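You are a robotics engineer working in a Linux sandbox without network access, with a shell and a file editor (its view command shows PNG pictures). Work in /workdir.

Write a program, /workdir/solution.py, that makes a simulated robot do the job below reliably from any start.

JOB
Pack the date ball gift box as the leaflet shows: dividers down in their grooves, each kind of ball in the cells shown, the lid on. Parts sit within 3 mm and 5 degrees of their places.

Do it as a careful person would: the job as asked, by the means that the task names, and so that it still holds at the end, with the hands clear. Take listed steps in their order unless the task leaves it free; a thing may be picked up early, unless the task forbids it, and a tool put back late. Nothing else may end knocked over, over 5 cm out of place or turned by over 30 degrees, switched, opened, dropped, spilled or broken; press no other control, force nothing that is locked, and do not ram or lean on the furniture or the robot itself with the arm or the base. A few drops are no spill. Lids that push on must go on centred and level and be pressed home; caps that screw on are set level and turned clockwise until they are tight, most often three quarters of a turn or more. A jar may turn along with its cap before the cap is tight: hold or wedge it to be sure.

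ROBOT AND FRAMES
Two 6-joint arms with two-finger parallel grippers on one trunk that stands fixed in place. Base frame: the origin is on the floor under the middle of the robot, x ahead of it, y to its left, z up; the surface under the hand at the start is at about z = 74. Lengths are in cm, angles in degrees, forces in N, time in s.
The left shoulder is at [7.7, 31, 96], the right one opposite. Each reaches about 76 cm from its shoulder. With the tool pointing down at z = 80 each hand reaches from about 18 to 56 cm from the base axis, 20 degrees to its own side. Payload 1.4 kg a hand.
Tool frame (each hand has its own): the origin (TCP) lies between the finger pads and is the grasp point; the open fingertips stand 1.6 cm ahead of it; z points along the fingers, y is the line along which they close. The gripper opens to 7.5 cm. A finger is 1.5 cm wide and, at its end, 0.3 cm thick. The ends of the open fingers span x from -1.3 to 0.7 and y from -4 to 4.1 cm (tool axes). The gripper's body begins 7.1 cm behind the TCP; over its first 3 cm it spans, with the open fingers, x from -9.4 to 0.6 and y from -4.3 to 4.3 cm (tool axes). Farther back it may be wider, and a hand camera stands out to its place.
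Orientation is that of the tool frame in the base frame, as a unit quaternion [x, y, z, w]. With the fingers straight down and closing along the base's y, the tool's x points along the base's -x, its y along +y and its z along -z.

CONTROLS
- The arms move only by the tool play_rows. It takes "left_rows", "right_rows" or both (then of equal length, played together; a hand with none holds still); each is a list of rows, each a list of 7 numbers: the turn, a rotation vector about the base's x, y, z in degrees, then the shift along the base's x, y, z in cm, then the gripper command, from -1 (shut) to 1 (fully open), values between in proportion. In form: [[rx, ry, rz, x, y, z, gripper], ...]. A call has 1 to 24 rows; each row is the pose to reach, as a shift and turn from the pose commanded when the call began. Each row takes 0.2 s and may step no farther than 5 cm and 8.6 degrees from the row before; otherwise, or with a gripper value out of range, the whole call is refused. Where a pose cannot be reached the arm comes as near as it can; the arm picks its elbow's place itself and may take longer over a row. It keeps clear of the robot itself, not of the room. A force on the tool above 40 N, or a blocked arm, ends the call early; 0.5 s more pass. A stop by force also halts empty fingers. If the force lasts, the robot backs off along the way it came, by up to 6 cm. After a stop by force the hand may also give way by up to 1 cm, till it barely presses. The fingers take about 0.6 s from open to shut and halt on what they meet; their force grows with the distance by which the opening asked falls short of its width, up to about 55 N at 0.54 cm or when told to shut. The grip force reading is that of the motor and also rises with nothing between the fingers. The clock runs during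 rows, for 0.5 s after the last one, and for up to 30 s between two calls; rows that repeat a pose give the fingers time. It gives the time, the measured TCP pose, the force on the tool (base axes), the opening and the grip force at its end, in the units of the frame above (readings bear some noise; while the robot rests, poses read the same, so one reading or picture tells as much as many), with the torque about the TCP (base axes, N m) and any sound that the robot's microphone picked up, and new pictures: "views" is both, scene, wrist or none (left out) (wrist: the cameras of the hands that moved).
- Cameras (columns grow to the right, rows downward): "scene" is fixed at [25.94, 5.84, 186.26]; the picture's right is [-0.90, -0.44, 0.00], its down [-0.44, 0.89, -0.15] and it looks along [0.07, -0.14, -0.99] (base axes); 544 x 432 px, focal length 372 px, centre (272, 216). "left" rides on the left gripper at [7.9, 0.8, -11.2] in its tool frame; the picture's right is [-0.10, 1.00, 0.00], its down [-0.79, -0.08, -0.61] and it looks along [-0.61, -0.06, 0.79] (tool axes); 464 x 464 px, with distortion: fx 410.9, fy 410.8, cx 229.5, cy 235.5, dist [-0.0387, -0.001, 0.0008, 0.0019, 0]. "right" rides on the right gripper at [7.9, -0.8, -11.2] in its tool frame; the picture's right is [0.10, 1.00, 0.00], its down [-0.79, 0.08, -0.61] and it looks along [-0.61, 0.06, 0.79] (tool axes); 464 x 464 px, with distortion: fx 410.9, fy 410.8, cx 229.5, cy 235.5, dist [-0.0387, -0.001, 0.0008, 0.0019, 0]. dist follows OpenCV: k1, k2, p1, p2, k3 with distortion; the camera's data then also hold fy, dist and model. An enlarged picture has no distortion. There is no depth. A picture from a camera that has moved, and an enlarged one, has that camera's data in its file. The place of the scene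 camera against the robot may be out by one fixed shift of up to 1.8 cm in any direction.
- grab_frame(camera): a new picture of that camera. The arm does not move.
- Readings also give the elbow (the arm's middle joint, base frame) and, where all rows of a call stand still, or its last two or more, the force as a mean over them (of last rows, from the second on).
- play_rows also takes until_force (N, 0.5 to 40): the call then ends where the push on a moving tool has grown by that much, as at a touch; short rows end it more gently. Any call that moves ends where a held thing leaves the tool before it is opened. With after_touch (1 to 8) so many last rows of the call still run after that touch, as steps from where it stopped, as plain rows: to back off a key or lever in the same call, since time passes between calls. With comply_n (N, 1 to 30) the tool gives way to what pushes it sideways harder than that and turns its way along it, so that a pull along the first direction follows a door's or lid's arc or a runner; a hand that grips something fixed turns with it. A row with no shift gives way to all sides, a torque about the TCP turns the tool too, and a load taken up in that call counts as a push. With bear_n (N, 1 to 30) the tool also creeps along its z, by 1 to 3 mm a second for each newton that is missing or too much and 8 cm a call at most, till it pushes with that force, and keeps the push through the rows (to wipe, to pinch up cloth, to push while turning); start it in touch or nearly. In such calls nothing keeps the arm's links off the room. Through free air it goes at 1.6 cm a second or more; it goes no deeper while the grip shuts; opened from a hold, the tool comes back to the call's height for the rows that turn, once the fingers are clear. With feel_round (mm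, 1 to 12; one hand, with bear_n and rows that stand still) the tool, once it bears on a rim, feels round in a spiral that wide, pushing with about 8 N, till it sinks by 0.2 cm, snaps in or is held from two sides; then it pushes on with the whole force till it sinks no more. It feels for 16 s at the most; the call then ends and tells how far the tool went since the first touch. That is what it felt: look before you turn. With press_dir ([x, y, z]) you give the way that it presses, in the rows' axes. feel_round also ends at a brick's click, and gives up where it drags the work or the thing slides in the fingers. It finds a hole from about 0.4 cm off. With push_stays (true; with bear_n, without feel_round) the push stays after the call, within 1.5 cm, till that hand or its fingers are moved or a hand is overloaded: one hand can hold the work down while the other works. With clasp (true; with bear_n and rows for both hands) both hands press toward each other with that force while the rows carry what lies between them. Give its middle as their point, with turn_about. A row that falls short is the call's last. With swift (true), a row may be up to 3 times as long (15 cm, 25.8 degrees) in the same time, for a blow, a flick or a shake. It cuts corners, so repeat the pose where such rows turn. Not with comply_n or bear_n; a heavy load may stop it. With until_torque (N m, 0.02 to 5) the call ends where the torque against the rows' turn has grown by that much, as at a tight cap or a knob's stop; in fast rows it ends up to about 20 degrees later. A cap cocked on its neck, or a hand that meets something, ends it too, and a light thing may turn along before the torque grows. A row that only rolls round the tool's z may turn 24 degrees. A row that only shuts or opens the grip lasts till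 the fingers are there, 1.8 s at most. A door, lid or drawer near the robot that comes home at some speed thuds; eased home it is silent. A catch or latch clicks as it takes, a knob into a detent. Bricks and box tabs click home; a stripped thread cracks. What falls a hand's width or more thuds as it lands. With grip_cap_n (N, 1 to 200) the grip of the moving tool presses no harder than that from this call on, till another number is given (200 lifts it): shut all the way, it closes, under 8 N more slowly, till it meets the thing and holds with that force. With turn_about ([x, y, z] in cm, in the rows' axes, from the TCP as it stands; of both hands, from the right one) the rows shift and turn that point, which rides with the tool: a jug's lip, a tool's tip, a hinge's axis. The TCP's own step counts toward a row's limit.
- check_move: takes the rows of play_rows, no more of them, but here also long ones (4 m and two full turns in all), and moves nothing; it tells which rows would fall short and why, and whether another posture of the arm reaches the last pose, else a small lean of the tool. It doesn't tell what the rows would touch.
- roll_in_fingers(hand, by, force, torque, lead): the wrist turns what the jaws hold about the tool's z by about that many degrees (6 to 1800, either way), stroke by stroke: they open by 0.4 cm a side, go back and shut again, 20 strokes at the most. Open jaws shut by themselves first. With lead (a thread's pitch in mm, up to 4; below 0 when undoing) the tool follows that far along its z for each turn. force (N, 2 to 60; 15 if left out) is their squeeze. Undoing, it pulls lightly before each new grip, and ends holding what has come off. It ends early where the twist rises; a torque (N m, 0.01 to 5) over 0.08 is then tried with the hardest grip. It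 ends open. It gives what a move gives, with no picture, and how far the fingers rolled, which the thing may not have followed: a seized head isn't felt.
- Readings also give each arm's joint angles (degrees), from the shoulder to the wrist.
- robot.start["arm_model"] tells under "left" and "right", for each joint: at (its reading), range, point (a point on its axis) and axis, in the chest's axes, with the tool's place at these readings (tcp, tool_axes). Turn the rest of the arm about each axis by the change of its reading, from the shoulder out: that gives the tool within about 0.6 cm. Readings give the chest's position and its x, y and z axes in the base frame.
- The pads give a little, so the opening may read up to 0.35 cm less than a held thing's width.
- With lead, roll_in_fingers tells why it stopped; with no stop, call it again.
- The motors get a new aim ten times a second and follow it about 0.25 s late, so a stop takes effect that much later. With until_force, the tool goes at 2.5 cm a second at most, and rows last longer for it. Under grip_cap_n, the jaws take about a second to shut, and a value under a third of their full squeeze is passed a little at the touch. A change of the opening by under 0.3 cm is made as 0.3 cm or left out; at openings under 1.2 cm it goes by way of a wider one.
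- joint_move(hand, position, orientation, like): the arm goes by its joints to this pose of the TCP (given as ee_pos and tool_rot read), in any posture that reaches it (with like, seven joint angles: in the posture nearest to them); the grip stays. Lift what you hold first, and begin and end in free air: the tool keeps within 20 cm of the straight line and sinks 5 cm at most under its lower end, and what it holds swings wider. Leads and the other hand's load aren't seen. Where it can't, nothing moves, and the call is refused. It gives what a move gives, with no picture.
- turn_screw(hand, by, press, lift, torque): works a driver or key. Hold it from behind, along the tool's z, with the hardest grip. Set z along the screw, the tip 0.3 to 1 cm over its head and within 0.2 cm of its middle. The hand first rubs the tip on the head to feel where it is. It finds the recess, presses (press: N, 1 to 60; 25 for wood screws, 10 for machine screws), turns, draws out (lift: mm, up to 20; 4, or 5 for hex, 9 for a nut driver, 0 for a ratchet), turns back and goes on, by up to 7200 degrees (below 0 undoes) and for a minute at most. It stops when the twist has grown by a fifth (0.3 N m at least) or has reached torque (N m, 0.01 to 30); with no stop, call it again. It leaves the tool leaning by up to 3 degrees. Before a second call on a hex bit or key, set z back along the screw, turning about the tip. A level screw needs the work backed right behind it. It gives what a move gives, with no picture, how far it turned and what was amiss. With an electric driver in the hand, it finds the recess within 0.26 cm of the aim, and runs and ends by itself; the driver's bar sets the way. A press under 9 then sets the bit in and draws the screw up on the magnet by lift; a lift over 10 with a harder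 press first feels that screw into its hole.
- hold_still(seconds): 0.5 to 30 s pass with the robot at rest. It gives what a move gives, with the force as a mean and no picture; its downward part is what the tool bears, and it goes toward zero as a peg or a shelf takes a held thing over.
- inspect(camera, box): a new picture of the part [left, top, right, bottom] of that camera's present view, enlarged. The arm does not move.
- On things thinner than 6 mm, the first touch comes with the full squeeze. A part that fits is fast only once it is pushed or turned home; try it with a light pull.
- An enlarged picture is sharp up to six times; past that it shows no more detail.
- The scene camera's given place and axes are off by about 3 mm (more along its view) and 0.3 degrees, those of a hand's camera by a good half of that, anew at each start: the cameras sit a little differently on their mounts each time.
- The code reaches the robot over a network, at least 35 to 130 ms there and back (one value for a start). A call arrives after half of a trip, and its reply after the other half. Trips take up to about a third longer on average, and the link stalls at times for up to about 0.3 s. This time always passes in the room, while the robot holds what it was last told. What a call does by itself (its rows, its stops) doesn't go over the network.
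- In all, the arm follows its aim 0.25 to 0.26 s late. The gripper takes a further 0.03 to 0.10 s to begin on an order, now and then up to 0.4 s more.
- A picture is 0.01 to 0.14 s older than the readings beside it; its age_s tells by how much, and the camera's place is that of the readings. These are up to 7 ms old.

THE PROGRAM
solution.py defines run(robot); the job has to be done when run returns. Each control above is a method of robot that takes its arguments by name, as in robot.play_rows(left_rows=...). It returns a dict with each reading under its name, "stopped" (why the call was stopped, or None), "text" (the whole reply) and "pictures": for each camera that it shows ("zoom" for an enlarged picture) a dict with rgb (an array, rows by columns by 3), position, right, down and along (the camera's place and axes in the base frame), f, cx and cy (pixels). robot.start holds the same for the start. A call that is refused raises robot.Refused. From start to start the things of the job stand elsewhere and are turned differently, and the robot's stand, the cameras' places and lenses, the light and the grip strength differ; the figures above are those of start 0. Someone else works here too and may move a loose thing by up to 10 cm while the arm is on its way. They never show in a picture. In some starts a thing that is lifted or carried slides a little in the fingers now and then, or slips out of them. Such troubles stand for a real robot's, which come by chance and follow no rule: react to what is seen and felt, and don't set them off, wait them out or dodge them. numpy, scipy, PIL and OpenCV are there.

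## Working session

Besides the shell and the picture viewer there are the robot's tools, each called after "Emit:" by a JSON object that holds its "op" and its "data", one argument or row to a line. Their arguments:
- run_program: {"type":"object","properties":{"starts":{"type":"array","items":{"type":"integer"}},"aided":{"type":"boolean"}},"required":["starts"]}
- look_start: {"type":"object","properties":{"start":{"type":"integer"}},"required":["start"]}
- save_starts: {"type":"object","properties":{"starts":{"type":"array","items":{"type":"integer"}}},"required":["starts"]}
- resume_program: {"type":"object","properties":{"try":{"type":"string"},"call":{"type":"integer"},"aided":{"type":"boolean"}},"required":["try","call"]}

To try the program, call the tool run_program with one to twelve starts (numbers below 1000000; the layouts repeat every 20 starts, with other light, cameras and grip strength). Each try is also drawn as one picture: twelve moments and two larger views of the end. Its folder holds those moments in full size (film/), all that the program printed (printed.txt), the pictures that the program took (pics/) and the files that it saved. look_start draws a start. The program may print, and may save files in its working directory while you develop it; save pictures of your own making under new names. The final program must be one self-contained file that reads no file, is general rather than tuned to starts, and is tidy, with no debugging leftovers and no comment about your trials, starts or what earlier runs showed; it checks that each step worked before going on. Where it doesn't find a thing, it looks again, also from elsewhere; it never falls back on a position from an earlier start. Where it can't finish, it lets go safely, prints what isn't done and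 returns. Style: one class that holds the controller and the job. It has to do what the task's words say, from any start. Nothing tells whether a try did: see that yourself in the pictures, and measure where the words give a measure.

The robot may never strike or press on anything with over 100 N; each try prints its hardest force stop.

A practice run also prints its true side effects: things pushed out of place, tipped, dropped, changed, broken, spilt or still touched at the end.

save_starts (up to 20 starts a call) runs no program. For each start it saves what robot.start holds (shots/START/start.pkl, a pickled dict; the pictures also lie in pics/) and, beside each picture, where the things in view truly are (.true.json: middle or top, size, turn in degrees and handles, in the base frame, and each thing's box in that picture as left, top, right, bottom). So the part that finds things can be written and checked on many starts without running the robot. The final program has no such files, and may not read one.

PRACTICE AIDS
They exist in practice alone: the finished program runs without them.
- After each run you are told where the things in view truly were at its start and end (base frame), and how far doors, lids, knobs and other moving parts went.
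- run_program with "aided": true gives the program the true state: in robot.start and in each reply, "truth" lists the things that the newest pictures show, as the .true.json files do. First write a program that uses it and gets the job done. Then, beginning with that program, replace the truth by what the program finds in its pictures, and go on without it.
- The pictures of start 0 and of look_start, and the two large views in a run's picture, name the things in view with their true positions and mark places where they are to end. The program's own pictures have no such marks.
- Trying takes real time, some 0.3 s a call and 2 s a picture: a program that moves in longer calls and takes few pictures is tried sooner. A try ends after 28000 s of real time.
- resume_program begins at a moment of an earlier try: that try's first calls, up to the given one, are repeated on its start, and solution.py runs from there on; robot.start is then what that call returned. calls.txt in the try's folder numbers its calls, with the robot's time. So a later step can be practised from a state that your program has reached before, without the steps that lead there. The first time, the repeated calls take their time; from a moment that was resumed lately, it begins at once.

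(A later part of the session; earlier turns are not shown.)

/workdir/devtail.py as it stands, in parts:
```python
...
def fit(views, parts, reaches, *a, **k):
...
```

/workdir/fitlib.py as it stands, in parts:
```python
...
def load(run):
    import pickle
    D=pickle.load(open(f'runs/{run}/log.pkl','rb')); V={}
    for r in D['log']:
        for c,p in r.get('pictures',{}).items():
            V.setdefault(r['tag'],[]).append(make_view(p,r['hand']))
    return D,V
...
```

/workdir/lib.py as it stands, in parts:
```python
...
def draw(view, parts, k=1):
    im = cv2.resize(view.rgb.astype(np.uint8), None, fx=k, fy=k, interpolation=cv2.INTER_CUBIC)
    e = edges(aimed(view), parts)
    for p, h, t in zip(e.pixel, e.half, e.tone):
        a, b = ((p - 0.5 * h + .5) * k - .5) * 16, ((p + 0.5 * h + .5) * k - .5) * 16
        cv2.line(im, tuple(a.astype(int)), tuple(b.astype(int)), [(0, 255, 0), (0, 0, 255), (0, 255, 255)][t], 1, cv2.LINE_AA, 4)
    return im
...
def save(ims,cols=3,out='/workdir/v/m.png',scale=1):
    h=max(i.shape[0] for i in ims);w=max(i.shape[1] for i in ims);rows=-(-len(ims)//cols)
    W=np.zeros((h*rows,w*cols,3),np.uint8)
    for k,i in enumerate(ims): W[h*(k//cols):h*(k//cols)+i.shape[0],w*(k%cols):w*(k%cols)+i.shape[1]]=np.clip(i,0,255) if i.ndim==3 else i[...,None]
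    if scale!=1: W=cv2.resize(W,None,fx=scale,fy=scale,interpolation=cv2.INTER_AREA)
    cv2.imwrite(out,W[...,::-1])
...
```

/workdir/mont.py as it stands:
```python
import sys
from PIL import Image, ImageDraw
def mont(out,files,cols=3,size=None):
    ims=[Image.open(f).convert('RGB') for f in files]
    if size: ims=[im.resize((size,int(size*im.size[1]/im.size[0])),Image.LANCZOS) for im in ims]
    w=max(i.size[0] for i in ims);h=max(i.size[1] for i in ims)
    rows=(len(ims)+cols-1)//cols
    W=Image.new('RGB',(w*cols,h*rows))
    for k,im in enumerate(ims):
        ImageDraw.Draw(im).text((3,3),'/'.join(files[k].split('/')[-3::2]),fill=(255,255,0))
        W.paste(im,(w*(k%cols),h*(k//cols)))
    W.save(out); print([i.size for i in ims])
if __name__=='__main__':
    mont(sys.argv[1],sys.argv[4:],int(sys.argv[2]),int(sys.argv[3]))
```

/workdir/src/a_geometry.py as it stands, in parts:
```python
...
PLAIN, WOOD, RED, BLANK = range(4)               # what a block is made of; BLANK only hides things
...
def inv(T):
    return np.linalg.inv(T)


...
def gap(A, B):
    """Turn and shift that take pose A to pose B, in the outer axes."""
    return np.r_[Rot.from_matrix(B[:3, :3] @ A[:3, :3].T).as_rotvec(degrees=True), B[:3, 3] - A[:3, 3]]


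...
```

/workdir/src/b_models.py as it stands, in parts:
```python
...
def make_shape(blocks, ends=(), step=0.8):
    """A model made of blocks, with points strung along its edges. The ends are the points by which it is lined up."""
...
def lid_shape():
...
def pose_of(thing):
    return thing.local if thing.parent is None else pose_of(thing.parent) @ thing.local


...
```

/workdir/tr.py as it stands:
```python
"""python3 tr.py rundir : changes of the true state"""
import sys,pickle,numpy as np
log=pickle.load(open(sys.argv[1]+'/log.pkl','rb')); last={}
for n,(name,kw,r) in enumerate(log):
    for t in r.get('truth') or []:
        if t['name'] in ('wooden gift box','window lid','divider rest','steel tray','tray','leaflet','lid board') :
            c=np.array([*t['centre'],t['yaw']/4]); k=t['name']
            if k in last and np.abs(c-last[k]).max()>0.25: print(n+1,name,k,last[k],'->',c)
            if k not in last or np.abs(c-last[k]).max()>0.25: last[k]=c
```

Emit:
{"op": "run_program", "data": {
  "starts": [20,21,22,25],
  "aided": true
}}

```text
start 20: the program ran to its end; ended at 2372 s after 1704 calls; force stops 0; side effects: none; picture: runs/031_start20/film.png
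truly, at the start (base frame, cm): wooden gift box middle [42.3, -14.3, 75.5], turned -84.0 degrees; long divider middle [42.2, -37.5, 76.3], turned -4.0 degrees; short divider middle [42.0, -40.6, 76.3], turned -4.0 degrees; short divider middle [41.7, -43.7, 76.3], turned -4.0 degrees; short divider middle [41.5, -46.8, 76.3], turned -4.0 degrees; short divider middle [41.3, -49.9, 76.3], turned -4.0 degrees; short divider middle [41.0, -53.0, 76.3], turned -4.0 degrees; coconut ball middle [54.0, 23.8, 76.0], turned -134.0 degrees; plain date ball middle [57.1, 18.1, 76.0], turned 174.0 degrees; sesame ball middle [35.6, 21.6, 76.0], turned -72.0 degrees; pistachio ball middle [42.1, 21.1, 76.0], turned -6.0 degrees; coconut ball middle [54.9, 29.7, 75.6], turned 33.0 degrees; plain date ball middle [40.9, 29.7, 75.6], turned 136.0 degrees; sesame ball middle [35.6, 15.4, 76.0], turned 110.0 degrees; pistachio ball middle [42.3, 15.7, 76.0], turned -67.0 degrees; coconut ball middle [42.5, 10.2, 76.0], turned -76.0 degrees
truly, at the end (base frame, cm): wooden gift box middle [47.2, -14.7, 75.5], turned -87.0 degrees; long divider middle [47.1, -14.7, 75.9], turned 93.0 degrees; short divider middle [47.6, -23.9, 75.9], turned 3.0 degrees; short divider middle [47.4, -19.3, 75.9], turned 4.0 degrees; short divider middle [47.1, -14.7, 75.9], turned 3.0 degrees; short divider middle [46.8, -10.1, 75.9], turned 3.0 degrees; short divider middle [46.6, -5.5, 75.9], turned 3.0 degrees; coconut ball middle [49.9, -21.5, 76.4], turned 155.0 degrees; plain date ball middle [45.1, -17.3, 76.4], turned 129.0 degrees; sesame ball middle [45.3, -21.7, 76.4], turned -123.0 degrees; pistachio ball middle [45.6, -26.9, 76.4], turned -75.0 degrees; coconut ball middle [44.9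, -12.5, 76.4], turned -22.0 degrees; plain date ball middle [50.1, -26.1, 76.4], turned 49.0 degrees; sesame ball middle [44.4, -3.2, 76.4], turned 86.0 degrees; pistachio ball middle [49.4, -16.9, 76.4], turned -103.0 degrees; coconut ball middle [48.6, -3.0, 76.4], turned -92.0 degrees
Stopped: the lid could not be set in. Not done: the lid.
 cpu 139 calls 1704

start 21: the program ran to its end; ended at 1040 s after 682 calls; force stops 0; side effects: none; picture: runs/031_start21/film.png
truly, at the start (base frame, cm): wooden gift box middle [32.6, -3.3, 75.5], turned -93.0 degrees; long divider middle [33.5, -26.8, 76.3], turned 10.0 degrees; short divider middle [34.0, -29.9, 76.3], turned 10.0 degrees; short divider middle [34.6, -32.9, 76.3], turned 10.0 degrees; short divider middle [35.1, -36.0, 76.3], turned 10.0 degrees; short divider middle [35.6, -39.0, 76.3], turned 10.0 degrees; short divider middle [36.1, -42.1, 76.3], turned 10.0 degrees; coconut ball middle [38.2, 31.3, 76.0], turned 96.0 degrees; plain date ball middle [43.6, 31.7, 76.0], turned 48.0 degrees; sesame ball middle [23.0, 19.9, 76.0], turned 1.0 degrees; pistachio ball middle [32.1, 31.1, 76.0], turned -6.0 degrees; coconut ball middle [38.4, 25.6, 76.0], turned -127.0 degrees; plain date ball middle [43.9, 25.2, 76.0], turned 88.0 degrees; sesame ball middle [25.6, 25.4, 76.0], turned 110.0 degrees; pistachio ball middle [23.9, 30.8, 76.0], turned 11.0 degrees; coconut ball middle [40.8, 39.6, 75.6], turned -179.0 degrees
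truly, at the end (base frame, cm): wooden gift box middle [31.9, -4.0, 75.5], turned -93.0 degrees; long divider middle [31.9, -4.0, 75.9], turned 87.0 degrees; short divider middle [31.5, -13.1, 75.9], turned -3.0 degrees; short divider middle [31.7, -8.5, 75.9], turned -3.0 degrees; short divider middle [31.9, -4.0, 75.9], turned -2.0 degrees; short divider middle [32.1, 0.6, 75.9], turned -3.0 degrees; short divider middle [32.3, 5.2, 75.9], turned -3.0 degrees; coconut ball middle [33.7, -11.0, 76.4], turned 37.0 degrees; plain date ball middle [29.6, -6.0, 76.4], turned -12.0 degrees; sesame ball middle [34.2, -1.8, 76.4], turned 43.0 degrees; pistachio ball middle [34.2, -6.5, 76.4], turned -26.0 degrees; coconut ball middle [34.7, 7.4, 76.4], turned -156.0 degrees; plain date ball middle [33.7, -15.6, 76.4], turned 36.0 degrees; sesame ball middle [30.3, 7.4, 76.4], turned 96.0 degrees; pistachio ball middle [29.6, -16.0, 76.5], turned 35.0 degrees; coconut ball middle [29.8, -1.5, 76.4], turned 111.0 degrees
cpu 89 calls 682

start 22: the program ran to its end; ended at 953 s after 618 calls; force stops 0; side effects: none; picture: runs/031_start22/film.png
truly, at the start (base frame, cm): wooden gift box middle [38.0, 0.7, 75.5], turned -94.0 degrees; long divider middle [43.4, -20.3, 76.3], turned -5.0 degrees; short divider middle [43.2, -23.4, 76.3], turned -5.0 degrees; short divider middle [42.9, -26.4, 76.3], turned -5.0 degrees; short divider middle [42.6, -29.5, 76.3], turned -5.0 degrees; short divider middle [42.4, -32.6, 76.3], turned -5.0 degrees; short divider middle [42.1, -35.7, 76.3], turned -5.0 degrees; coconut ball middle [50.5, 31.6, 76.0], turned 30.0 degrees; plain date ball middle [44.1, 44.8, 75.6], turned -95.0 degrees; sesame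 ball middle [35.6, 44.9, 75.6], turned 163.0 degrees; pistachio ball middle [36.9, 38.8, 76.0], turned -106.0 degrees; coconut ball middle [48.4, 37.2, 76.0], turned 90.0 degrees; plain date ball middle [28.7, 38.2, 76.0], turned 142.0 degrees; sesame ball middle [30.6, 30.4, 76.0], turned 110.0 degrees; pistachio ball middle [37.3, 30.7, 76.0], turned -67.0 degrees; coconut ball middle [43.3, 24.4, 76.0], turned -8.0 degrees
truly, at the end (base frame, cm): wooden gift box middle [37.1, 0.0, 75.5], turned -93.0 degrees; long divider middle [37.1, 0.0, 75.9], turned 87.0 degrees; short divider middle [36.7, -9.1, 75.9], turned -3.0 degrees; short divider middle [36.9, -4.5, 75.9], turned -3.0 degrees; short divider middle [37.1, 0.0, 75.9], turned -2.0 degrees; short divider middle [37.3, 4.7, 75.9], turned -3.0 degrees; short divider middle [37.5, 9.2, 75.9], turned -2.0 degrees; coconut ball middle [39.2, -7.0, 76.4], turned -15.0 degrees; plain date ball middle [34.6, -2.1, 76.4], turned -163.0 degrees; sesame ball middle [34.5, -6.6, 76.4], turned 86.0 degrees; pistachio ball middle [34.3, -11.2, 76.4], turned -176.0 degrees; coconut ball middle [34.8, 2.6, 76.4], turned 41.0 degrees; plain date ball middle [39.8, 6.9, 76.4], turned 60.0 degrees; sesame ball middle [35.4, 11.7, 76.4], turned 79.0 degrees; pistachio ball middle [35.1, 7.1, 76.4], turned -104.0 degrees; coconut ball middle [39.4, 11.5, 76.5], turned -29.0 degrees
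Stopped: the lid was not found. Not done: the lid.
 cpu 86 calls 618

start 25: the program ran to its end; ended at 986 s after 646 calls; force stops 0; side effects: none; picture: runs/031_start25/film.png
truly, at the start (base frame, cm): wooden gift box middle [39.7, -4.9, 75.5], turned -90.0 degrees; long divider middle [42.1, -26.6, 76.3], turned -5.0 degrees; short divider middle [41.9, -29.7, 76.3], turned -5.0 degrees; short divider middle [41.6, -32.8, 76.3], turned -5.0 degrees; short divider middle [41.4, -35.9, 76.3], turned -5.0 degrees; short divider middle [41.1, -39.0, 76.3], turned -5.0 degrees; short divider middle [40.9, -42.0, 76.3], turned -5.0 degrees; coconut ball middle [41.7, 30.0, 76.0], turned 62.0 degrees; plain date ball middle [48.6, 31.7, 76.0], turned 48.0 degrees; sesame ball middle [34.2, 31.0, 76.0], turned 29.0 degrees; pistachio ball middle [52.1, 39.0, 75.6], turned 62.0 degrees; coconut ball middle [42.1, 38.1, 75.6], turned 83.0 degrees; plain date ball middle [48.9, 25.2, 76.0], turned 87.0 degrees; sesame ball middle [30.6, 25.4, 76.0], turned 110.0 degrees; pistachio ball middle [33.1, 39.1, 75.6], turned 152.0 degrees; coconut ball middle [43.3, 23.4, 76.0], turned 150.0 degrees
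truly, at the end (base frame, cm): wooden gift box middle [39.1, -5.4, 75.5], turned -90.0 degrees; long divider middle [39.1, -5.4, 75.9], turned 90.0 degrees; short divider middle [39.1, -14.6, 75.9], turned 0.0 degrees; short divider middle [39.1, -10.0, 75.9], turned 1.0 degrees; short divider middle [39.1, -5.4, 75.9], turned 0.0 degrees; short divider middle [39.1, -0.8, 75.9], turned 1.0 degrees; short divider middle [39.1, 3.8, 75.9], turned 0.0 degrees; coconut ball middle [41.4, -12.4, 76.4], turned 12.0 degrees; plain date ball middle [36.9, -7.8, 76.4], turned -5.0 degrees; sesame ball middle [36.7, -12.2, 76.4], turned -43.0 degrees; pistachio ball middle [36.8, -16.9, 76.4], turned -6.0 degrees; coconut ball middle [36.8, -3.1, 76.4], turned 22.0 degrees; plain date ball middle [41.5, -16.9, 76.4], turned 40.0 degrees; sesame ball middle [36.0, 6.7, 76.5], turned 78.0 degrees; pistachio ball middle [36.6, 1.5, 76.4], turned 90.0 degrees; coconut ball middle [41.1, 6.3, 76.4], turned 125.0 degrees
cpu 84 calls 646
```

```bash
cd /workdir && python3 summ.py 31 && for s in 20 21 22 25; do echo == $s; python3 tr.py runs/031_start$s | head -20; done
```

```text
031_start20 15:D0(51 2N) 66:D1(32 2N) 98:D2(35 2N) 133:D3(35 2N) 168:D4(35 2N) 203:D5(51 2N) 254:B2r21(27 0.20/0.13) 281:B0l28(29 0.05/0.03) 310:B1l35(28 0.21/0.20) 338:B3r35(23 0.19/0.14) 361:R0(14) 375:B4r21(28 0.11/0.09) 403:R1(13) 416:B5r28(26 0.05/0.01) 442:B6l21(25 0.17/0.15) 467:B7l28(22 0.13) 489:B8l35(22 0.77/0.81) 511:B10r35(28 0.13/0.16) 539:B9l35(30 0.22/0.18) 569:R3(13) 582:B11r21(27 0.91/1.02) 609:LID(1095 p75)
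   Stopped: the lid could not be set in. Not done: the lid.
031_start21 15:D0(58 2N) 73:D1(41 2N) 114:D2(36 2N) 150:D3(33 2N) 183:D4(31 2N) 214:D5(67 2N !2) 281:B0l0(22 0.05/0.10) 303:B1l7(30 0.16/0.16) 333:B2l21(24 0.21/0.22) 357:B3l21(42 0.12/0.15) 399:B4l28(24 0.21/0.14) 423:B5l35(40 0.07/0.15) 463:B6l0(29 0.19/0.23) 492:B7l0(22 0.05) 514:B8l7(33 0.07/0.11) 547:B9l14(25 0.22/0.21) 572:B10l21(25 0.21) 597:B11l28(24 0.73/0.87) 621:LID(61 p2 2N)
031_start22 15:D0(50 2N) 65:D1(47 2N) 112:D2(43 2N) 155:D3(44 2N) 199:D4(38 2N) 237:D5(40 2N) 277:B0l7(24 0.06/0.04) 301:B2l14(26 0.20) 327:B3l21(31 0.13) 358:B1l14(35 0.11/0.14) 393:B4l28(28 0.05/0.16) 421:B5l35(25 0.06) 446:B6l0(24 0.05/0.09) 470:B7l0(22 0.06/0.11) 492:B8l14(21 0.20/0.22) 513:B9l14(30 0.16/0.11) 543:B10l21(22 0.11/0.18) 565:B11l28(23 0.08/0.19) 588:LID(30 !1)
   Stopped: the lid was not found. Not done: the lid.
031_start25 15:D0(57 p3 2N) 72:D1(35 2N) 107:D2(37 2N) 144:D3(33 2N) 177:D4(38 2N) 215:D5(42 2N) 257:B0l14(31 0.23/0.16) 288:B2l21(24 0.16) 312:B1l14(36 0.18) 348:B3l28(32 0.07) 380:B4l35(29 0.12/0.18) 409:B5l35(21 0.00/0.11) 430:B6l0(22 0.88/0.88) 452:B7l7(36 0.16/0.16) 488:B8l14(28 0.06/0.15) 516:B9l21(27 0.10/0.08) 543:B10l28(21 0.20/0.26) 564:B11l35(35 0.13/0.20) 599:LID(47 p2 2N)
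== 20
87 play_rows wooden gift box [ 42.3 -14.3  75.5 -21. ] -> [ 42.   -14.5   75.5  -21.25]
160 play_rows wooden gift box [ 42.   -14.5   75.5  -21.25] -> [ 41.7  -14.5   75.5  -21.25]
235 play_rows wooden gift box [ 41.7  -14.5   75.5  -21.25] -> [ 41.4 -14.6  75.5 -21. ]
1179 play_rows wooden gift box [ 41.4 -14.6  75.5 -21. ] -> [ 41.7 -14.5  75.5 -21. ]
1229 play_rows wooden gift box [ 41.7 -14.5  75.5 -21. ] -> [ 42.   -14.5   75.5  -21.25]
1231 play_rows wooden gift box [ 42.   -14.5   75.5  -21.25] -> [ 42.6 -14.5  75.5 -21.5]
1245 play_rows wooden gift box [ 42.6 -14.5  75.5 -21.5] -> [ 43.   -14.5   75.5  -21.25]
1257 play_rows wooden gift box [ 43.   -14.5   75.5  -21.25] -> [ 43.6  -14.5   75.5  -21.75]
1303 play_rows wooden gift box [ 43.6  -14.5   75.5  -21.75] -> [ 43.9  -14.5   75.5  -21.75]
1311 play_rows wooden gift box [ 43.9  -14.5   75.5  -21.75] -> [ 44.2  -14.6   75.5  -21.75]
1317 play_rows wooden gift box [ 44.2  -14.6   75.5  -21.75] -> [ 44.5  -14.6   75.5  -21.75]
1319 play_rows wooden gift box [ 44.5  -14.6   75.5  -21.75] -> [ 45.   -14.6   75.5  -21.75]
1325 play_rows wooden gift box [ 45.   -14.6   75.5  -21.75] -> [ 45.7  -14.6   75.5  -21.75]
1335 play_rows wooden gift box [ 45.7  -14.6   75.5  -21.75] -> [ 46.   -14.6   75.5  -21.75]
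1426 play_rows wooden gift box [ 46.   -14.6   75.5  -21.75] -> [ 46.3  -14.6   75.5  -21.75]
1436 play_rows wooden gift box [ 46.3  -14.6   75.5  -21.75] -> [ 46.6  -14.7   75.5  -21.75]
1443 play_rows wooden gift box [ 46.6  -14.7   75.5  -21.75] -> [ 47.1  -14.7   75.5  -21.75]
== 21
100 play_rows wooden gift box [ 32.6   -3.3   75.5  -23.25] -> [ 32.4   -3.6   75.5  -23.25]
176 play_rows wooden gift box [ 32.4   -3.6   75.5  -23.25] -> [ 32.1   -3.7   75.5  -23.25]
258 play_rows wooden gift box [ 32.1   -3.7   75.5  -23.25] -> [ 31.9   -4.    75.5  -23.25]
== 22
99 play_rows wooden gift box [ 38.    0.7  75.5 -23.5] -> [ 37.7   0.5  75.5 -23.5]
188 play_rows wooden gift box [ 37.7   0.5  75.5 -23.5] -> [ 37.4   0.3  75.5 -23.5]
261 play_rows wooden gift box [ 37.4   0.3  75.5 -23.5] -> [ 37.2    0.    75.5  -23.25]
== 25
133 play_rows wooden gift box [ 39.7  -4.9  75.5 -22.5] -> [ 39.4  -5.1  75.5 -22.5]
208 play_rows wooden gift box [ 39.4  -5.1  75.5 -22.5] -> [ 39.1  -5.3  75.5 -22.5]
```

```bash
cd /workdir && awk '/== close_lid/{f=1} f' runs/031_start22/dev.txt | cut -c1-170 | head -50; echo; awk '/== close_lid/{f=1} f' runs/031_start20/dev.txt | grep -E '^(align|enter|watch| fit.*lid.*l=)' | cut -c1-170 | head -50
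```

```text
== close_lid
  r c589 dq[-37.04  30.18 -44.7   24.78  31.93  23.41] err[-0.26  0.4  -0.54  0.14  0.35 -0.13] xyz[-0.05 -0.29  0.03] sd -0.16 0.66
  l c590 dq[-20.2   13.44 -52.79  52.03   8.22  34.75] err[ 0.01  0.24 -0.55  0.43 -0.03  0.15] xyz[-0.04 -0.    0.03] sd -0.36 0.9
 fit311 c591 0.0s lid:163/0.96 l=0.96[-0.77  0.16 -0.33  0.02  0.13  0.05]
 fit312 c591 0.0s lid:159/0.94 l=0.94[-0.02 -0.01 -0.02  0.    0.01  0.01]
 fit313 c591 0.0s lid:71/0.45 l=0.45[-0.37  0.21 -0.09  0.1   0.15  0.13]
 fit314 c591 0.0s lid:73/0.45 l=0.45[-0.1   0.17 -0.07  0.02 -0.01  0.08]
 fit315 c591 0.0s lid:163/0.96 l=0.96[-0.69  0.17  0.03  0.02  1.74  0.06]
 fit316 c591 0.1s lid:159/0.94 l=0.94[-0.11 -0.02 -0.05 -0.    0.04  0.01]
 fit317 c591 0.0s lid:159/0.94 l=0.94[-0.02  0.01 -0.01  0.    0.01  0.  ]
  r c592 dq[ 88.86 -45.29  50.11 -38.56   2.33  49.82] err[ 0.28  0.16 -0.23  0.29 -0.15  0.48] xyz[-0.15  0.12  0.04] sd -0.2 0.63
  l c593 dq[ -7.23  -4.91  37.82 -53.45 -17.88 -49.21] err[ 0.02 -0.41  0.21 -0.2  -0.12 -0.19] xyz[ 0.03 -0.06  0.3 ] sd -0.22 0.98
 fit318 c594 0.0s lid:54/0.93 l=0.93[ 0.36 -0.43  0.19 -0.04 -0.07  0.35]
  l c595 dq[-0.31  3.23  3.56 -6.22 -0.68  0.16] err[ 0.07 -0.27  0.22 -0.13  0.2   0.06] xyz[-0.   -0.01  0.15] sd -0.14 1.04
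 fit319 c596 0.0s lid:52/0.96 l=0.96[ 0.11  0.04  0.07 -0.01  0.09  0.02]
  l c598 dq[ 0.   -3.16 -4.76  7.92  0.   -0.  ] err[ 0.    0.14  1.36 -0.42 -0.03  0.01] xyz[-0.47  0.23 -0.86] sd -0.18 1.06
 !! 599 play_rows stopped in row 8 (left hand): the held thing left the tool; the commanded pose is now the measured one ['stopped in row 8 (left hand): the held thing le
  l c599 dq[ 14.86 -28.49  43.25 -15.67   9.43  14.64] err[-2.32  0.93 -5.61  4.33 -1.81 -2.55] xyz[2.01 0.16 1.76] sd -0.18 1.06
  l c600 dq[ -5.37  30.81 -70.9   61.28  10.82  37.01] err[ 0.13  0.44 -1.65  0.75  0.26  0.09] xyz[ 0.11 -0.12  0.36] sd -0.18 1.06
 fit320 c601 0.0s lid:52/0.34 l=0.34[-0.88  2.8   0.26  0.24 -0.14  0.7 ]
 fit321 c601 0.0s lid:48/0.32 l=0.32[ 0.25 -1.09  0.18 -0.6   0.06  0.71]
 fit322 c601 0.0s lid:45/0.27 l=0.27[0.08 2.02 0.77 0.27 0.07 0.95]
 fit323 c601 0.0s lid:46/0.28 l=0.28[ 0.11 -0.73  0.16 -0.44  0.2   0.54]
 fit324 c601 0.0s lid:41/0.26 l=0.26[-0.54  2.2   0.49  0.18 -0.03  0.9 ]
 fit325 c601 0.0s lid:42/0.26 l=0.26[-0.17 -0.83 -0.04 -0.51  0.05  0.59]
 fit326 c601 0.0s lid:52/0.34 l=0.34[-1.12  2.8   1.87  0.3   0.08  0.67]
 fit327 c601 0.0s lid:47/0.31 l=0.31[ 0.27 -1.13  0.17 -0.64 -0.06  0.75]
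 fit328 c601 0.0s lid:43/0.27 l=0.27[ 0.17  2.1  -0.93  0.22 -0.04  0.97]
 fit329 c601 0.0s lid:43/0.27 l=0.27[-0.48 -0.79 -0.19 -0.5   0.06  0.56]
 fit330 c601 0.0s lid:39/0.23 l=0.23[ 0.68  1.9  -0.75  0.21 -0.03  0.92]
 fit331 c601 0.0s lid:39/0.22 l=0.22[-0.28 -0.64 -0.01 -0.44  0.06  0.54]
  l c602 dq[  0.37 -29.72  28.21  -2.06  -3.22 -14.57] err[-0.14 -0.94  0.87 -0.32 -0.01 -0.03] xyz[-0.15  0.22  0.22] sd 0.04 0.92
 fit332 c603 0.0s lid:56/0.73 l=0.73[ 0.74 -0.78  0.08  0.33 -0.16 -0.74]
 fit333 c603 0.0s lid:51/0.68 l=0.68[ 0.   -0.13 -0.02  0.04 -0.   -0.17]
 fit334 c603 0.0s lid:39/0.20 l=0.20[-0.11 -0.74 -0.54  0.3  -0.1  -0.37]
 fit335 c603 0.0s lid:31/0.17 l=0.17[ 0.02 -0.3  -0.17 -0.03 -0.   -0.21]
 fit336 c603 0.0s lid:35/0.46 l=0.46[-0.71  0.57 -1.07 -0.13 -0.14  0.03]
 fit337 c603 0.0s lid:48/0.64 l=0.64[-0.82 -0.12 -0.55  0.3  -0.52 -0.85]
 fit338 c603 0.0s lid:50/0.67 l=0.67[ 0.44 -0.32  0.28 -0.08 -0.21 -0.12]
  l c604 dq[ 1.59 10.84 -0.24 -1.12 -4.12 -0.87] err[0.11 0.65 0.3  0.28 0.42 0.07] xyz[-0.14  0.15 -0.55] sd -0.16 0.79
 fit339 c605 0.0s lid:57/0.47 l=0.47[-1.13 -0.72  0.31  0.66  0.12 -1.39]
 fit340 c605 0.0s lid:49/0.42 l=0.42[-0.03 -0.97  0.04 -0.13 -0.03 -0.37]
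 fit341 c605 0.0s lid:41/0.29 l=0.29[-0.2  -0.9   0.9  -0.54  0.05  0.61]
 fit342 c605 0.0s lid:36/0.26 l=0.26[ 0.22 -1.21  0.2  -0.37  0.37 -0.17]
 fit343 c605 0.0s lid:44/0.41 l=0.41[ 1.24  0.52 -3.41  0.29  0.48 -1.31]
 fit344 c605 0.0s lid:38/0.34 l=0.34[-0.19 -0.3  -0.11  0.49 -0.03 -0.95]
 fit345 c605 0.0s lid:49/0.39 l=0.39[ 1.67 -1.22  0.54 -0.2  -0.44  0.13]
 fit346 c605 0.0s lid:39/0.35 l=0.35[-0.09 -0.92 -0.06 -0.42  0.04  0.02]
 fit347 c605 0.0s lid:42/0.31 l=0.31[ 0.68 -0.53 -0.27  0.29 -0.56  0.09]
 fit348 c605 0.0s lid:38/0.29 l=0.29[-0.02 -1.04  0.01  0.03 -0.26 -0.74]

 fit324 c628 0.2s box:137/0.81 lid:108/0.93 r=0.88[-0.01  0.29 -0.24  0.16 -0.2   0.06] l=0.85[-0.    0.01  0.03 -0.03  0.03 -0.01]
align 3.54 [-1.33 -0.65  0.68 -1.11 -0.66  0.16 -1.35 -0.74 -0.16 -1.13 -0.75 -0.68]
align 0.75 [-0.21 -0.23  0.09 -0.15 -0.23 -0.06 -0.21 -0.26  0.06 -0.15 -0.26 -0.09]
align 0.94 [-0.1   0.01 -0.05 -0.09  0.01 -0.02 -0.1   0.    0.02 -0.09  0.    0.05]
 fit325 c634 0.1s box:96/0.64 lid:126/0.92 r=0.88[ 0.47  0.4   0.17  0.   -0.03  0.08] l=0.76[ 0.48  0.38  0.23 -0.01 -0.18  0.34]
align 1.08 [-0.1  -0.08 -0.1  -0.27 -0.08  0.11 -0.1  -0.01 -0.11 -0.27 -0.01  0.1 ]
align 0.49 [-0.25 -0.09 -0.12 -0.25 -0.09  0.15 -0.25 -0.09 -0.15 -0.25 -0.09  0.12]
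align 1.06 [-0.06 -0.06 -0.12 -0.1  -0.07  0.14 -0.06 -0.05 -0.14 -0.1  -0.05  0.12]
 fit326 c640 0.1s box:97/0.66 lid:128/0.93 r=0.90[ 0.39  0.55  0.23 -0.05  0.02  0.08] l=0.78[ 0.4   0.45  0.17  0.05 -0.16  0.32]
align 1.16 [-0.09 -0.05 -0.17 -0.32 -0.06  0.29 -0.09  0.04 -0.29 -0.32  0.03  0.17]
align 1.04 [-0.07  0.01 -0.02 -0.02  0.01  0.03 -0.07 -0.01 -0.03 -0.02 -0.01  0.02]
 fit327 c644 0.1s box:109/0.74 lid:126/0.93 r=1.00[ 0.2   0.01  0.08  0.02 -0.03  0.01] l=0.80[ 0.04  0.14  0.03  0.03 -0.02  0.03]
align 1.08 [-0.03 -0.05 -0.03 -0.05 -0.05  0.06 -0.03 -0.04 -0.06 -0.05 -0.04  0.03]
 fit328 c649 0.1s box:87/0.81 lid:125/0.94 r=0.90[-0.16  0.04 -0.11  0.04  0.03  0.01] l=0.86[-0.1   0.05 -0.07  0.04  0.01 -0.05]
enter [ 0.14  0.22  0.19  0.11  0.22  0.44  0.13  0.23 -0.24  0.1   0.23  0.  ] True
 fit329 c654 0.1s box:91/0.86 lid:122/0.92 r=1.00[-0.04  0.1   0.09 -0.04  0.02  0.06] l=0.88[ 0.03  0.02  0.01 -0.02 -0.03  0.03]
enter [ 0.18  0.21  0.45  0.09  0.21  0.46  0.16  0.24 -0.24  0.07  0.24 -0.23] True
 fit330 c657 0.1s box:117/0.80 lid:123/0.92 r=1.00[-0.91 -0.16 -0.29  0.01  0.08 -0.32] l=0.83[-0.92 -0.29 -0.33  0.05  0.39 -0.5 ]
align 0.78 [ 0.11  0.36  0.3   0.35  0.35  0.11  0.1   0.26 -0.11  0.34  0.26 -0.3 ]
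align 1.24 [-0.14 -0.    0.01 -0.   -0.    0.06 -0.14 -0.05 -0.06 -0.   -0.05 -0.01]
align 1.08 [-0.1  -0.04  0.06 -0.12 -0.04 -0.01 -0.1  -0.04  0.01 -0.12 -0.04 -0.06]
align 1.18 [-0.04  0.    0.05 -0.09  0.   -0.01 -0.04  0.02  0.01 -0.09  0.02 -0.05]
 fit331 c665 0.1s box:107/0.71 lid:126/0.95 r=1.00[-0.   -0.12 -0.11  0.02 -0.03  0.02] l=0.80[-0.02 -0.08 -0.02  0.   -0.02 -0.06]
align 1.23 [ 0.02 -0.05 -0.01  0.02 -0.05 -0.05  0.02 -0.05  0.05  0.02 -0.05  0.01]
 fit332 c668 0.1s box:74/0.67 lid:119/0.92 r=0.88[ 0.63 -0.37  0.3  -0.    0.03  0.13] l=0.78[ 0.58  0.    0.13 -0.09 -0.21  0.28]
enter [-0.08 -0.16  0.03 -0.23 -0.16 -0.07 -0.08 -0.1  -0.19 -0.23 -0.1  -0.29] True
 fit333 c671 0.1s box:67/0.61 lid:117/0.91 r=0.89[ 0.39  0.58  0.13 -0.03 -0.04  0.1 ] l=0.75[ 0.44  0.44  0.18  0.06 -0.16  0.29]
enter [-0.08 -0.18 -0.23 -0.36 -0.18 -0.1  -0.08 -0.07 -0.55 -0.37 -0.07 -0.43] True
 fit334 c674 0.1s box:72/0.65 lid:117/0.91 r=0.85[0.51 0.43 0.29 0.06 0.03 0.04] l=0.77[ 0.45  0.75  0.29  0.1  -0.21  0.42]
enter [-0.04 -0.21 -0.31 -0.53 -0.22  0.07 -0.05 -0.02 -0.77 -0.54 -0.03 -0.39] True
 fit335 c677 0.1s box:96/0.69 lid:124/0.92 r=0.97[-0.07  0.18 -0.09 -0.08 -0.14 -0.01] l=0.78[-0.03 -0.39  0.01 -0.13  0.04 -0.12]
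align 0.77 [ 0.11 -0.16 -0.33 -0.4  -0.18  0.37  0.1   0.02 -0.37 -0.4   0.01  0.33]
align 1.09 [ 0.12 -0.11 -0.07  0.01 -0.11  0.    0.12 -0.06 -0.    0.01 -0.07  0.07]
align 1.15 [-0.02  0.2  -0.11 -0.11  0.2   0.08 -0.02  0.24 -0.08 -0.11  0.23  0.11]
align 1.17 [-0.04  0.06 -0.04 -0.02  0.06 -0.02 -0.04  0.05  0.02 -0.02  0.05  0.04]
 fit336 c685 0.1s box:111/0.76 lid:113/0.88 r=1.00[ 0.12 -0.62 -0.07 -0.01  0.04  0.06] l=0.77[-0.01 -0.36 -0.01 -0.1  -0.02 -0.11]
align 1.27 [ 0.01  0.08 -0.05 -0.07  0.08 -0.08  0.01  0.11  0.08 -0.07  0.11  0.05]
 fit337 c690 0.1s box:105/0.85 lid:125/0.93 r=1.00[-0.32 -0.31 -0.17  0.03 -0.   -0.01] l=0.87[-0.34 -0.37 -0.24 -0.03  0.15 -0.24]
enter [ 0.26  0.48  0.16  0.39  0.48  0.5   0.25  0.44 -0.19  0.38  0.44  0.15] True
 fit338 c695 0.1s box:100/0.78 lid:122/0.91 r=1.00[-0.12  0.05 -0.01  0.01 -0.    0.01] l=0.82[-0.09  0.12 -0.03  0.03  0.02  0.01]
enter [ 0.28  0.49  0.26  0.42  0.49  0.49  0.27  0.44 -0.21  0.41  0.44  0.01] True
 fit339 c698 0.1s box:125/0.86 lid:107/0.92 r=1.00[-1.05 -0.03 -0.49  0.02  0.01 -0.37] l=0.87[-1.09 -0.28 -0.34  0.11  0.4  -0.57]
align 0.78 [ 0.24  0.59  0.08  0.77  0.59  0.09  0.24  0.4  -0.09  0.76  0.4  -0.08]
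align 1.23 [-0.05  0.18  0.14  0.06  0.18  0.07 -0.06  0.14 -0.07  0.05  0.14 -0.14]
align 1.26 [ 0.04  0.1   0.15  0.17  0.1   0.04  0.03  0.05 -0.04  0.17  0.05 -0.15]
align 1.05 [-0.05 -0.01  0.2  -0.11 -0.01 -0.01 -0.06  0.01  0.01 -0.11  0.01 -0.2 ]
 fit340 c706 0.1s box:96/0.65 lid:129/0.95 r=0.95[ 0.42 -0.03  0.23 -0.06  0.09  0.17] l=0.77[ 0.51 -0.02  0.07 -0.07 -0.17  0.22]
align 1.32 [-0.06  0.04  0.13 -0.37  0.04  0.07 -0.06  0.15 -0.07 -0.38  0.15 -0.13]
align 1.21 [ 0.12 -0.13  0.04  0.01 -0.13  0.1   0.12 -0.09 -0.1   0.01 -0.09 -0.04]
 fit341 c710 0.1s box:123/0.81 lid:123/0.93 r=1.00[-0.49  0.16 -0.11  0.02  0.03 -0.08] l=0.85[-0.49  0.1  -0.12  0.12  0.15 -0.2 ]
```

```bash
cd /workdir && python3 mont.py v/m.png 3 464 runs/031_start22/fit319.jpg runs/031_start22/fit320.jpg runs/031_start22/fit333.jpg runs/031_start22/fit340.jpg runs/031_start20/fit327.jpg runs/031_start20/fit334.jpg; ls runs/031_start22 | grep -v fit | head -30; python3 - <<'EOF'
import pickle
log=pickle.load(open('/workdir/runs/031_start22/log.pkl','rb'))
for n in (596,597,598,599,600,601):
    name,kw,r=log[n-1]
    print(n,name,r.get('left_grip_width'),r.get('left_finger_force'),r.get('left_ee_pos'),[ (t['name'],t['centre'],t['yaw'],t.get('tilt')) for t in r.get('truth') or [] if 'lid' in t['name']])
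print(log[598][2]['text'][:600])
EOF
```

```text
[(464, 464), (464, 464), (464, 464), (464, 464), (464, 232), (464, 232)]
calls.txt
dev.txt
film
film.png
log.pkl
pics
printed.txt
solution.py
state015.pkl
state065.pkl
state112.pkl
state155.pkl
state199.pkl
state237.pkl
state277.pkl
state301.pkl
state327.pkl
state358.pkl
state393.pkl
state421.pkl
state446.pkl
state470.pkl
state492.pkl
state513.pkl
state543.pkl
state565.pkl
state588.pkl
596 grab_frame None None None []
597 play_rows 2.3 52.6 [54.86, 2.64, 81.04] []
598 play_rows 2.3 52.1 [54.39, 2.87, 84.68] []
599 play_rows 0.0 37.8 [39.71, 1.07, 87.98] []
600 play_rows 0.0 37.6 [45.97, 2.4, 95.21] []
601 grab_frame None None None []
t: 906.2
left_ee_pos: [39.71, 1.07, 87.98]
left_tool_rot: [0.328, 0.903, -0.111, 0.255]
left_ft_force: [-0.3, 0.6, -0.8]
left_moment: [0.02, -0.02, 0.03]
left_grip_width: 0.0
left_finger_force: 37.8
left_joint angles: [39.9, 22.5, 0.0, 104.0, 21.3, 88.1, 0.5]
left_elbow: [15.3, 22.21, 120.41]
right_ee_pos: [21.93, -14.0, 96.2]
right_tool_rot: [-0.32, 0.904, 0.117, 0.257]
right_ft_force: [-0.1, -0.8, -0.3]
right_moment: [-0.02, -0.02, 0.02]
right_grip_width: 1.32
right_finger_force: 0.1
right_joint angles: [44.2, -32.0, 0.0, 134.8, 44.3, 90.1, 5.2]
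right_elbow: [-2.6, -38.4, 118.4]
left joints 
```

View /workdir/v/m.png

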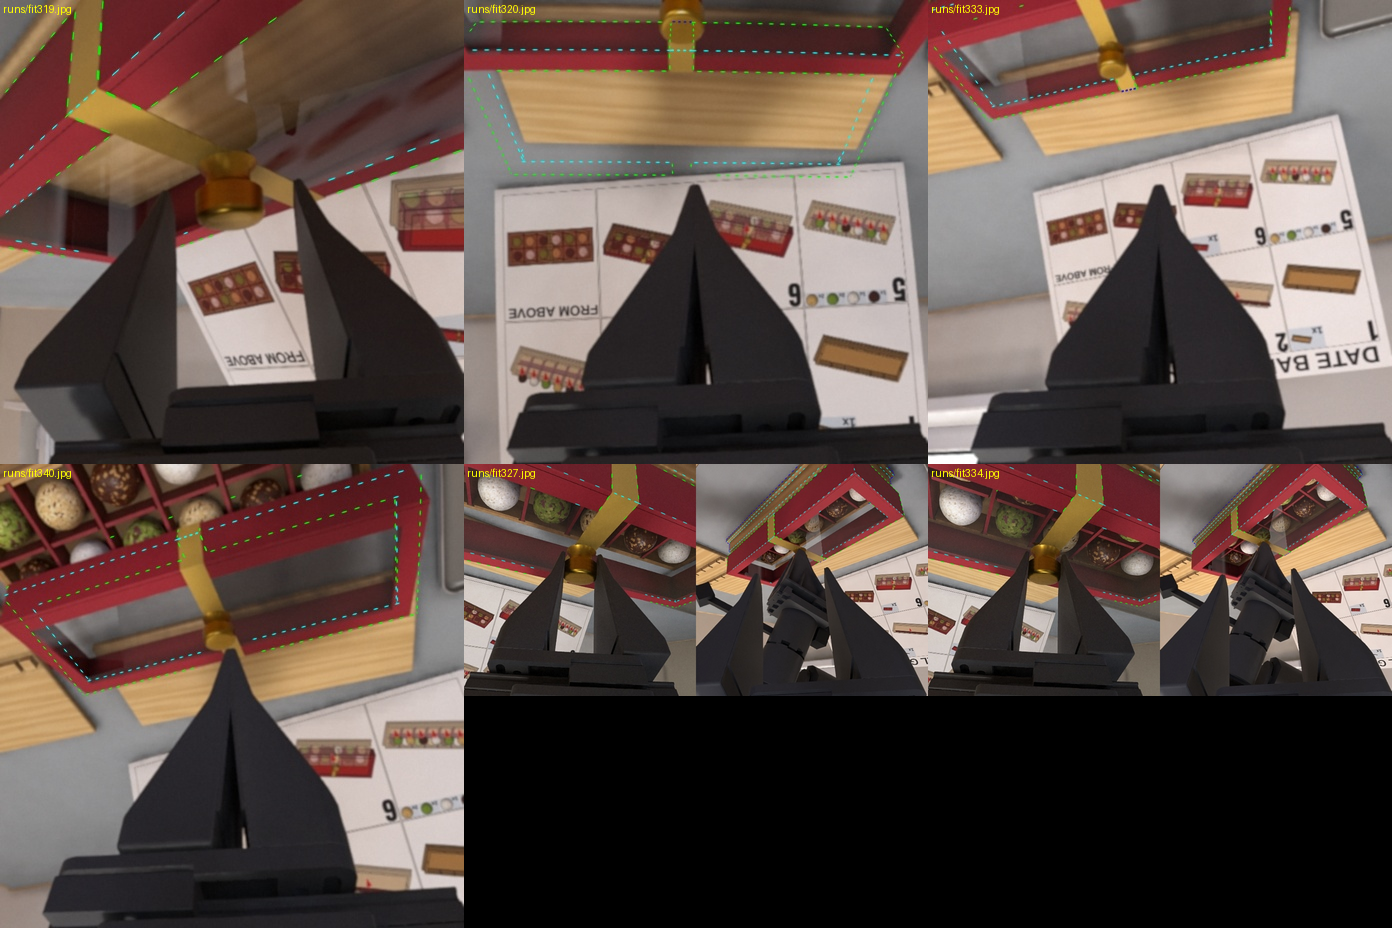

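```bash
cd /workdir && cat > t_win3.py <<'EOF'
from lib import *
def lid0():
    b=[x for x in lid_shape().blocks.tolist() if not (x[6]==BLANK and x[3]>3)]
    return make_shape(b,product((-5.4, 5.4), (-14.6, 14.6), [0]))
ims=[]
for n in range(324,342):
    row=[]
    for shape in (None,1):
        views,parts,reaches,a,k=pickle.load(open(f'runs/031_start20/fit{n}.pkl','rb'))
        for v in views: v.rgb=v.rgb.astype(np.float32)
        lid=[p for p in parts if p.name=='lid']
        if shape: lid[0].shape=lid0()
        fit(views,parts,reaches,*a,**k)
        L=inv(parts[0].local)@pose_of(lid[0])
        row.append(f'{L[:3,3]} {gap(np.eye(4),L)[:3]} box {parts[0].share:.2f} '+','.join(f'{v.share:.2f}' for v in views))
        if n==333: ims+=[draw(v,parts,1.5) for v in views]
    print(n,' | '.join(row))
save(ims,2)
EOF
python3 t_win3.py
```

```text
324 [-0.25 -0.42  5.37] [-0.5   2.43 -0.46] box 0.81 0.88,0.85 | [-0.26 -0.41  5.4 ] [-0.56  2.13 -0.45] box 0.81 0.64,0.77
325 [0.14 0.06 3.81] [0.24 0.4  0.33] box 0.64 0.88,0.76 | [0.18 0.06 3.76] [-0.33 -0.35 -0.02] box 0.67 0.61,0.68
326 [0.14 0.1  3.87] [0.76 0.86 0.46] box 0.66 0.90,0.78 | [0.24 0.1  3.73] [-0.26 -0.23 -0.19] box 0.71 0.61,0.71
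327 [0.29 0.06 3.82] [0.02 0.49 0.06] box 0.74 1.00,0.80 | [0.4  0.06 3.69] [-1.09 -0.62 -0.68] box 0.76 0.66,0.73
328 [0.12 0.23 3.1 ] [0.48 2.31 0.06] box 0.81 0.90,0.86 | [0.19 0.25 3.02] [-0.39  1.16 -0.46] box 0.74 0.63,0.71
329 [0.12 0.22 3.11] [0.02 3.68 0.17] box 0.86 1.00,0.88 | [0.21 0.26 3.01] [-0.91  2.53 -0.45] box 0.78 0.67,0.75
330 [0.46 0.38 3.62] [-0.62  2.73 -0.48] box 0.80 1.00,0.83 | [0.44 0.36 3.71] [-0.77  1.77 -0.6 ] box 0.81 0.64,0.75
331 [0.39 0.06 3.91] [-0.21 -0.18  0.01] box 0.71 1.00,0.80 | [0.34 0.07 4.02] [-0.27 -1.07 -0.04] box 0.75 0.65,0.74
332 [-0.16 -0.13  2.87] [-0.2   1.21  0.29] box 0.67 0.88,0.78 | [-0.11 -0.12  2.81] [-0.81  0.39 -0.12] box 0.59 0.60,0.68
333 [-0.22 -0.12  2.67] [0.24 1.72 0.56] box 0.61 0.89,0.75 | [-0.12 -0.12  2.54] [-0.83  0.49 -0.15] box 0.51 0.53,0.65
334 [-0.29 -0.12  2.65] [0.74 2.45 0.99] box 0.65 0.85,0.77 | [-0.11 -0.12  2.42] [-0.86  0.73 -0.1 ] box 0.54 0.54,0.68
335 [ 0.09 -0.    3.62] [1.11 0.83 0.99] box 0.69 0.97,0.78 | [0.24 0.   3.41] [-0.42 -1.02  0.06] box 0.70 0.60,0.69
336 [0.36 0.22 3.94] [-0.13 -0.61  0.17] box 0.76 1.00,0.77 | [0.5  0.26 3.76] [-1.6  -1.67 -0.81] box 0.81 0.65,0.73
337 [0.32 0.46 3.15] [ 0.69  1.86 -0.24] box 0.85 1.00,0.87 | [0.45 0.47 3.01] [-0.38  0.91 -0.95] box 0.83 0.63,0.76
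338 [0.35 0.46 3.14] [ 0.45  2.52 -0.27] box 0.78 1.00,0.82 | [0.46 0.49 3.02] [-0.56  1.54 -0.96] box 0.80 0.62,0.73
339 [0.74 0.57 3.61] [-0.22  1.46 -1.02] box 0.86 1.00,0.87 | [0.72 0.59 3.74] [-0.27  0.51 -1.  ] box 0.86 0.62,0.79
340 [0.17 0.23 3.97] [-0.19  1.12  0.62] box 0.65 0.95,0.77 | [0.19 0.23 3.97] [-0.64  0.34  0.37] box 0.74 0.62,0.72
341 [0.47 0.02 3.82] [-0.55  1.06 -0.02] box 0.81 1.00,0.85 | [0.44 0.03 3.93] [-0.61  0.07 -0.02] box 0.82 0.63,0.78
```

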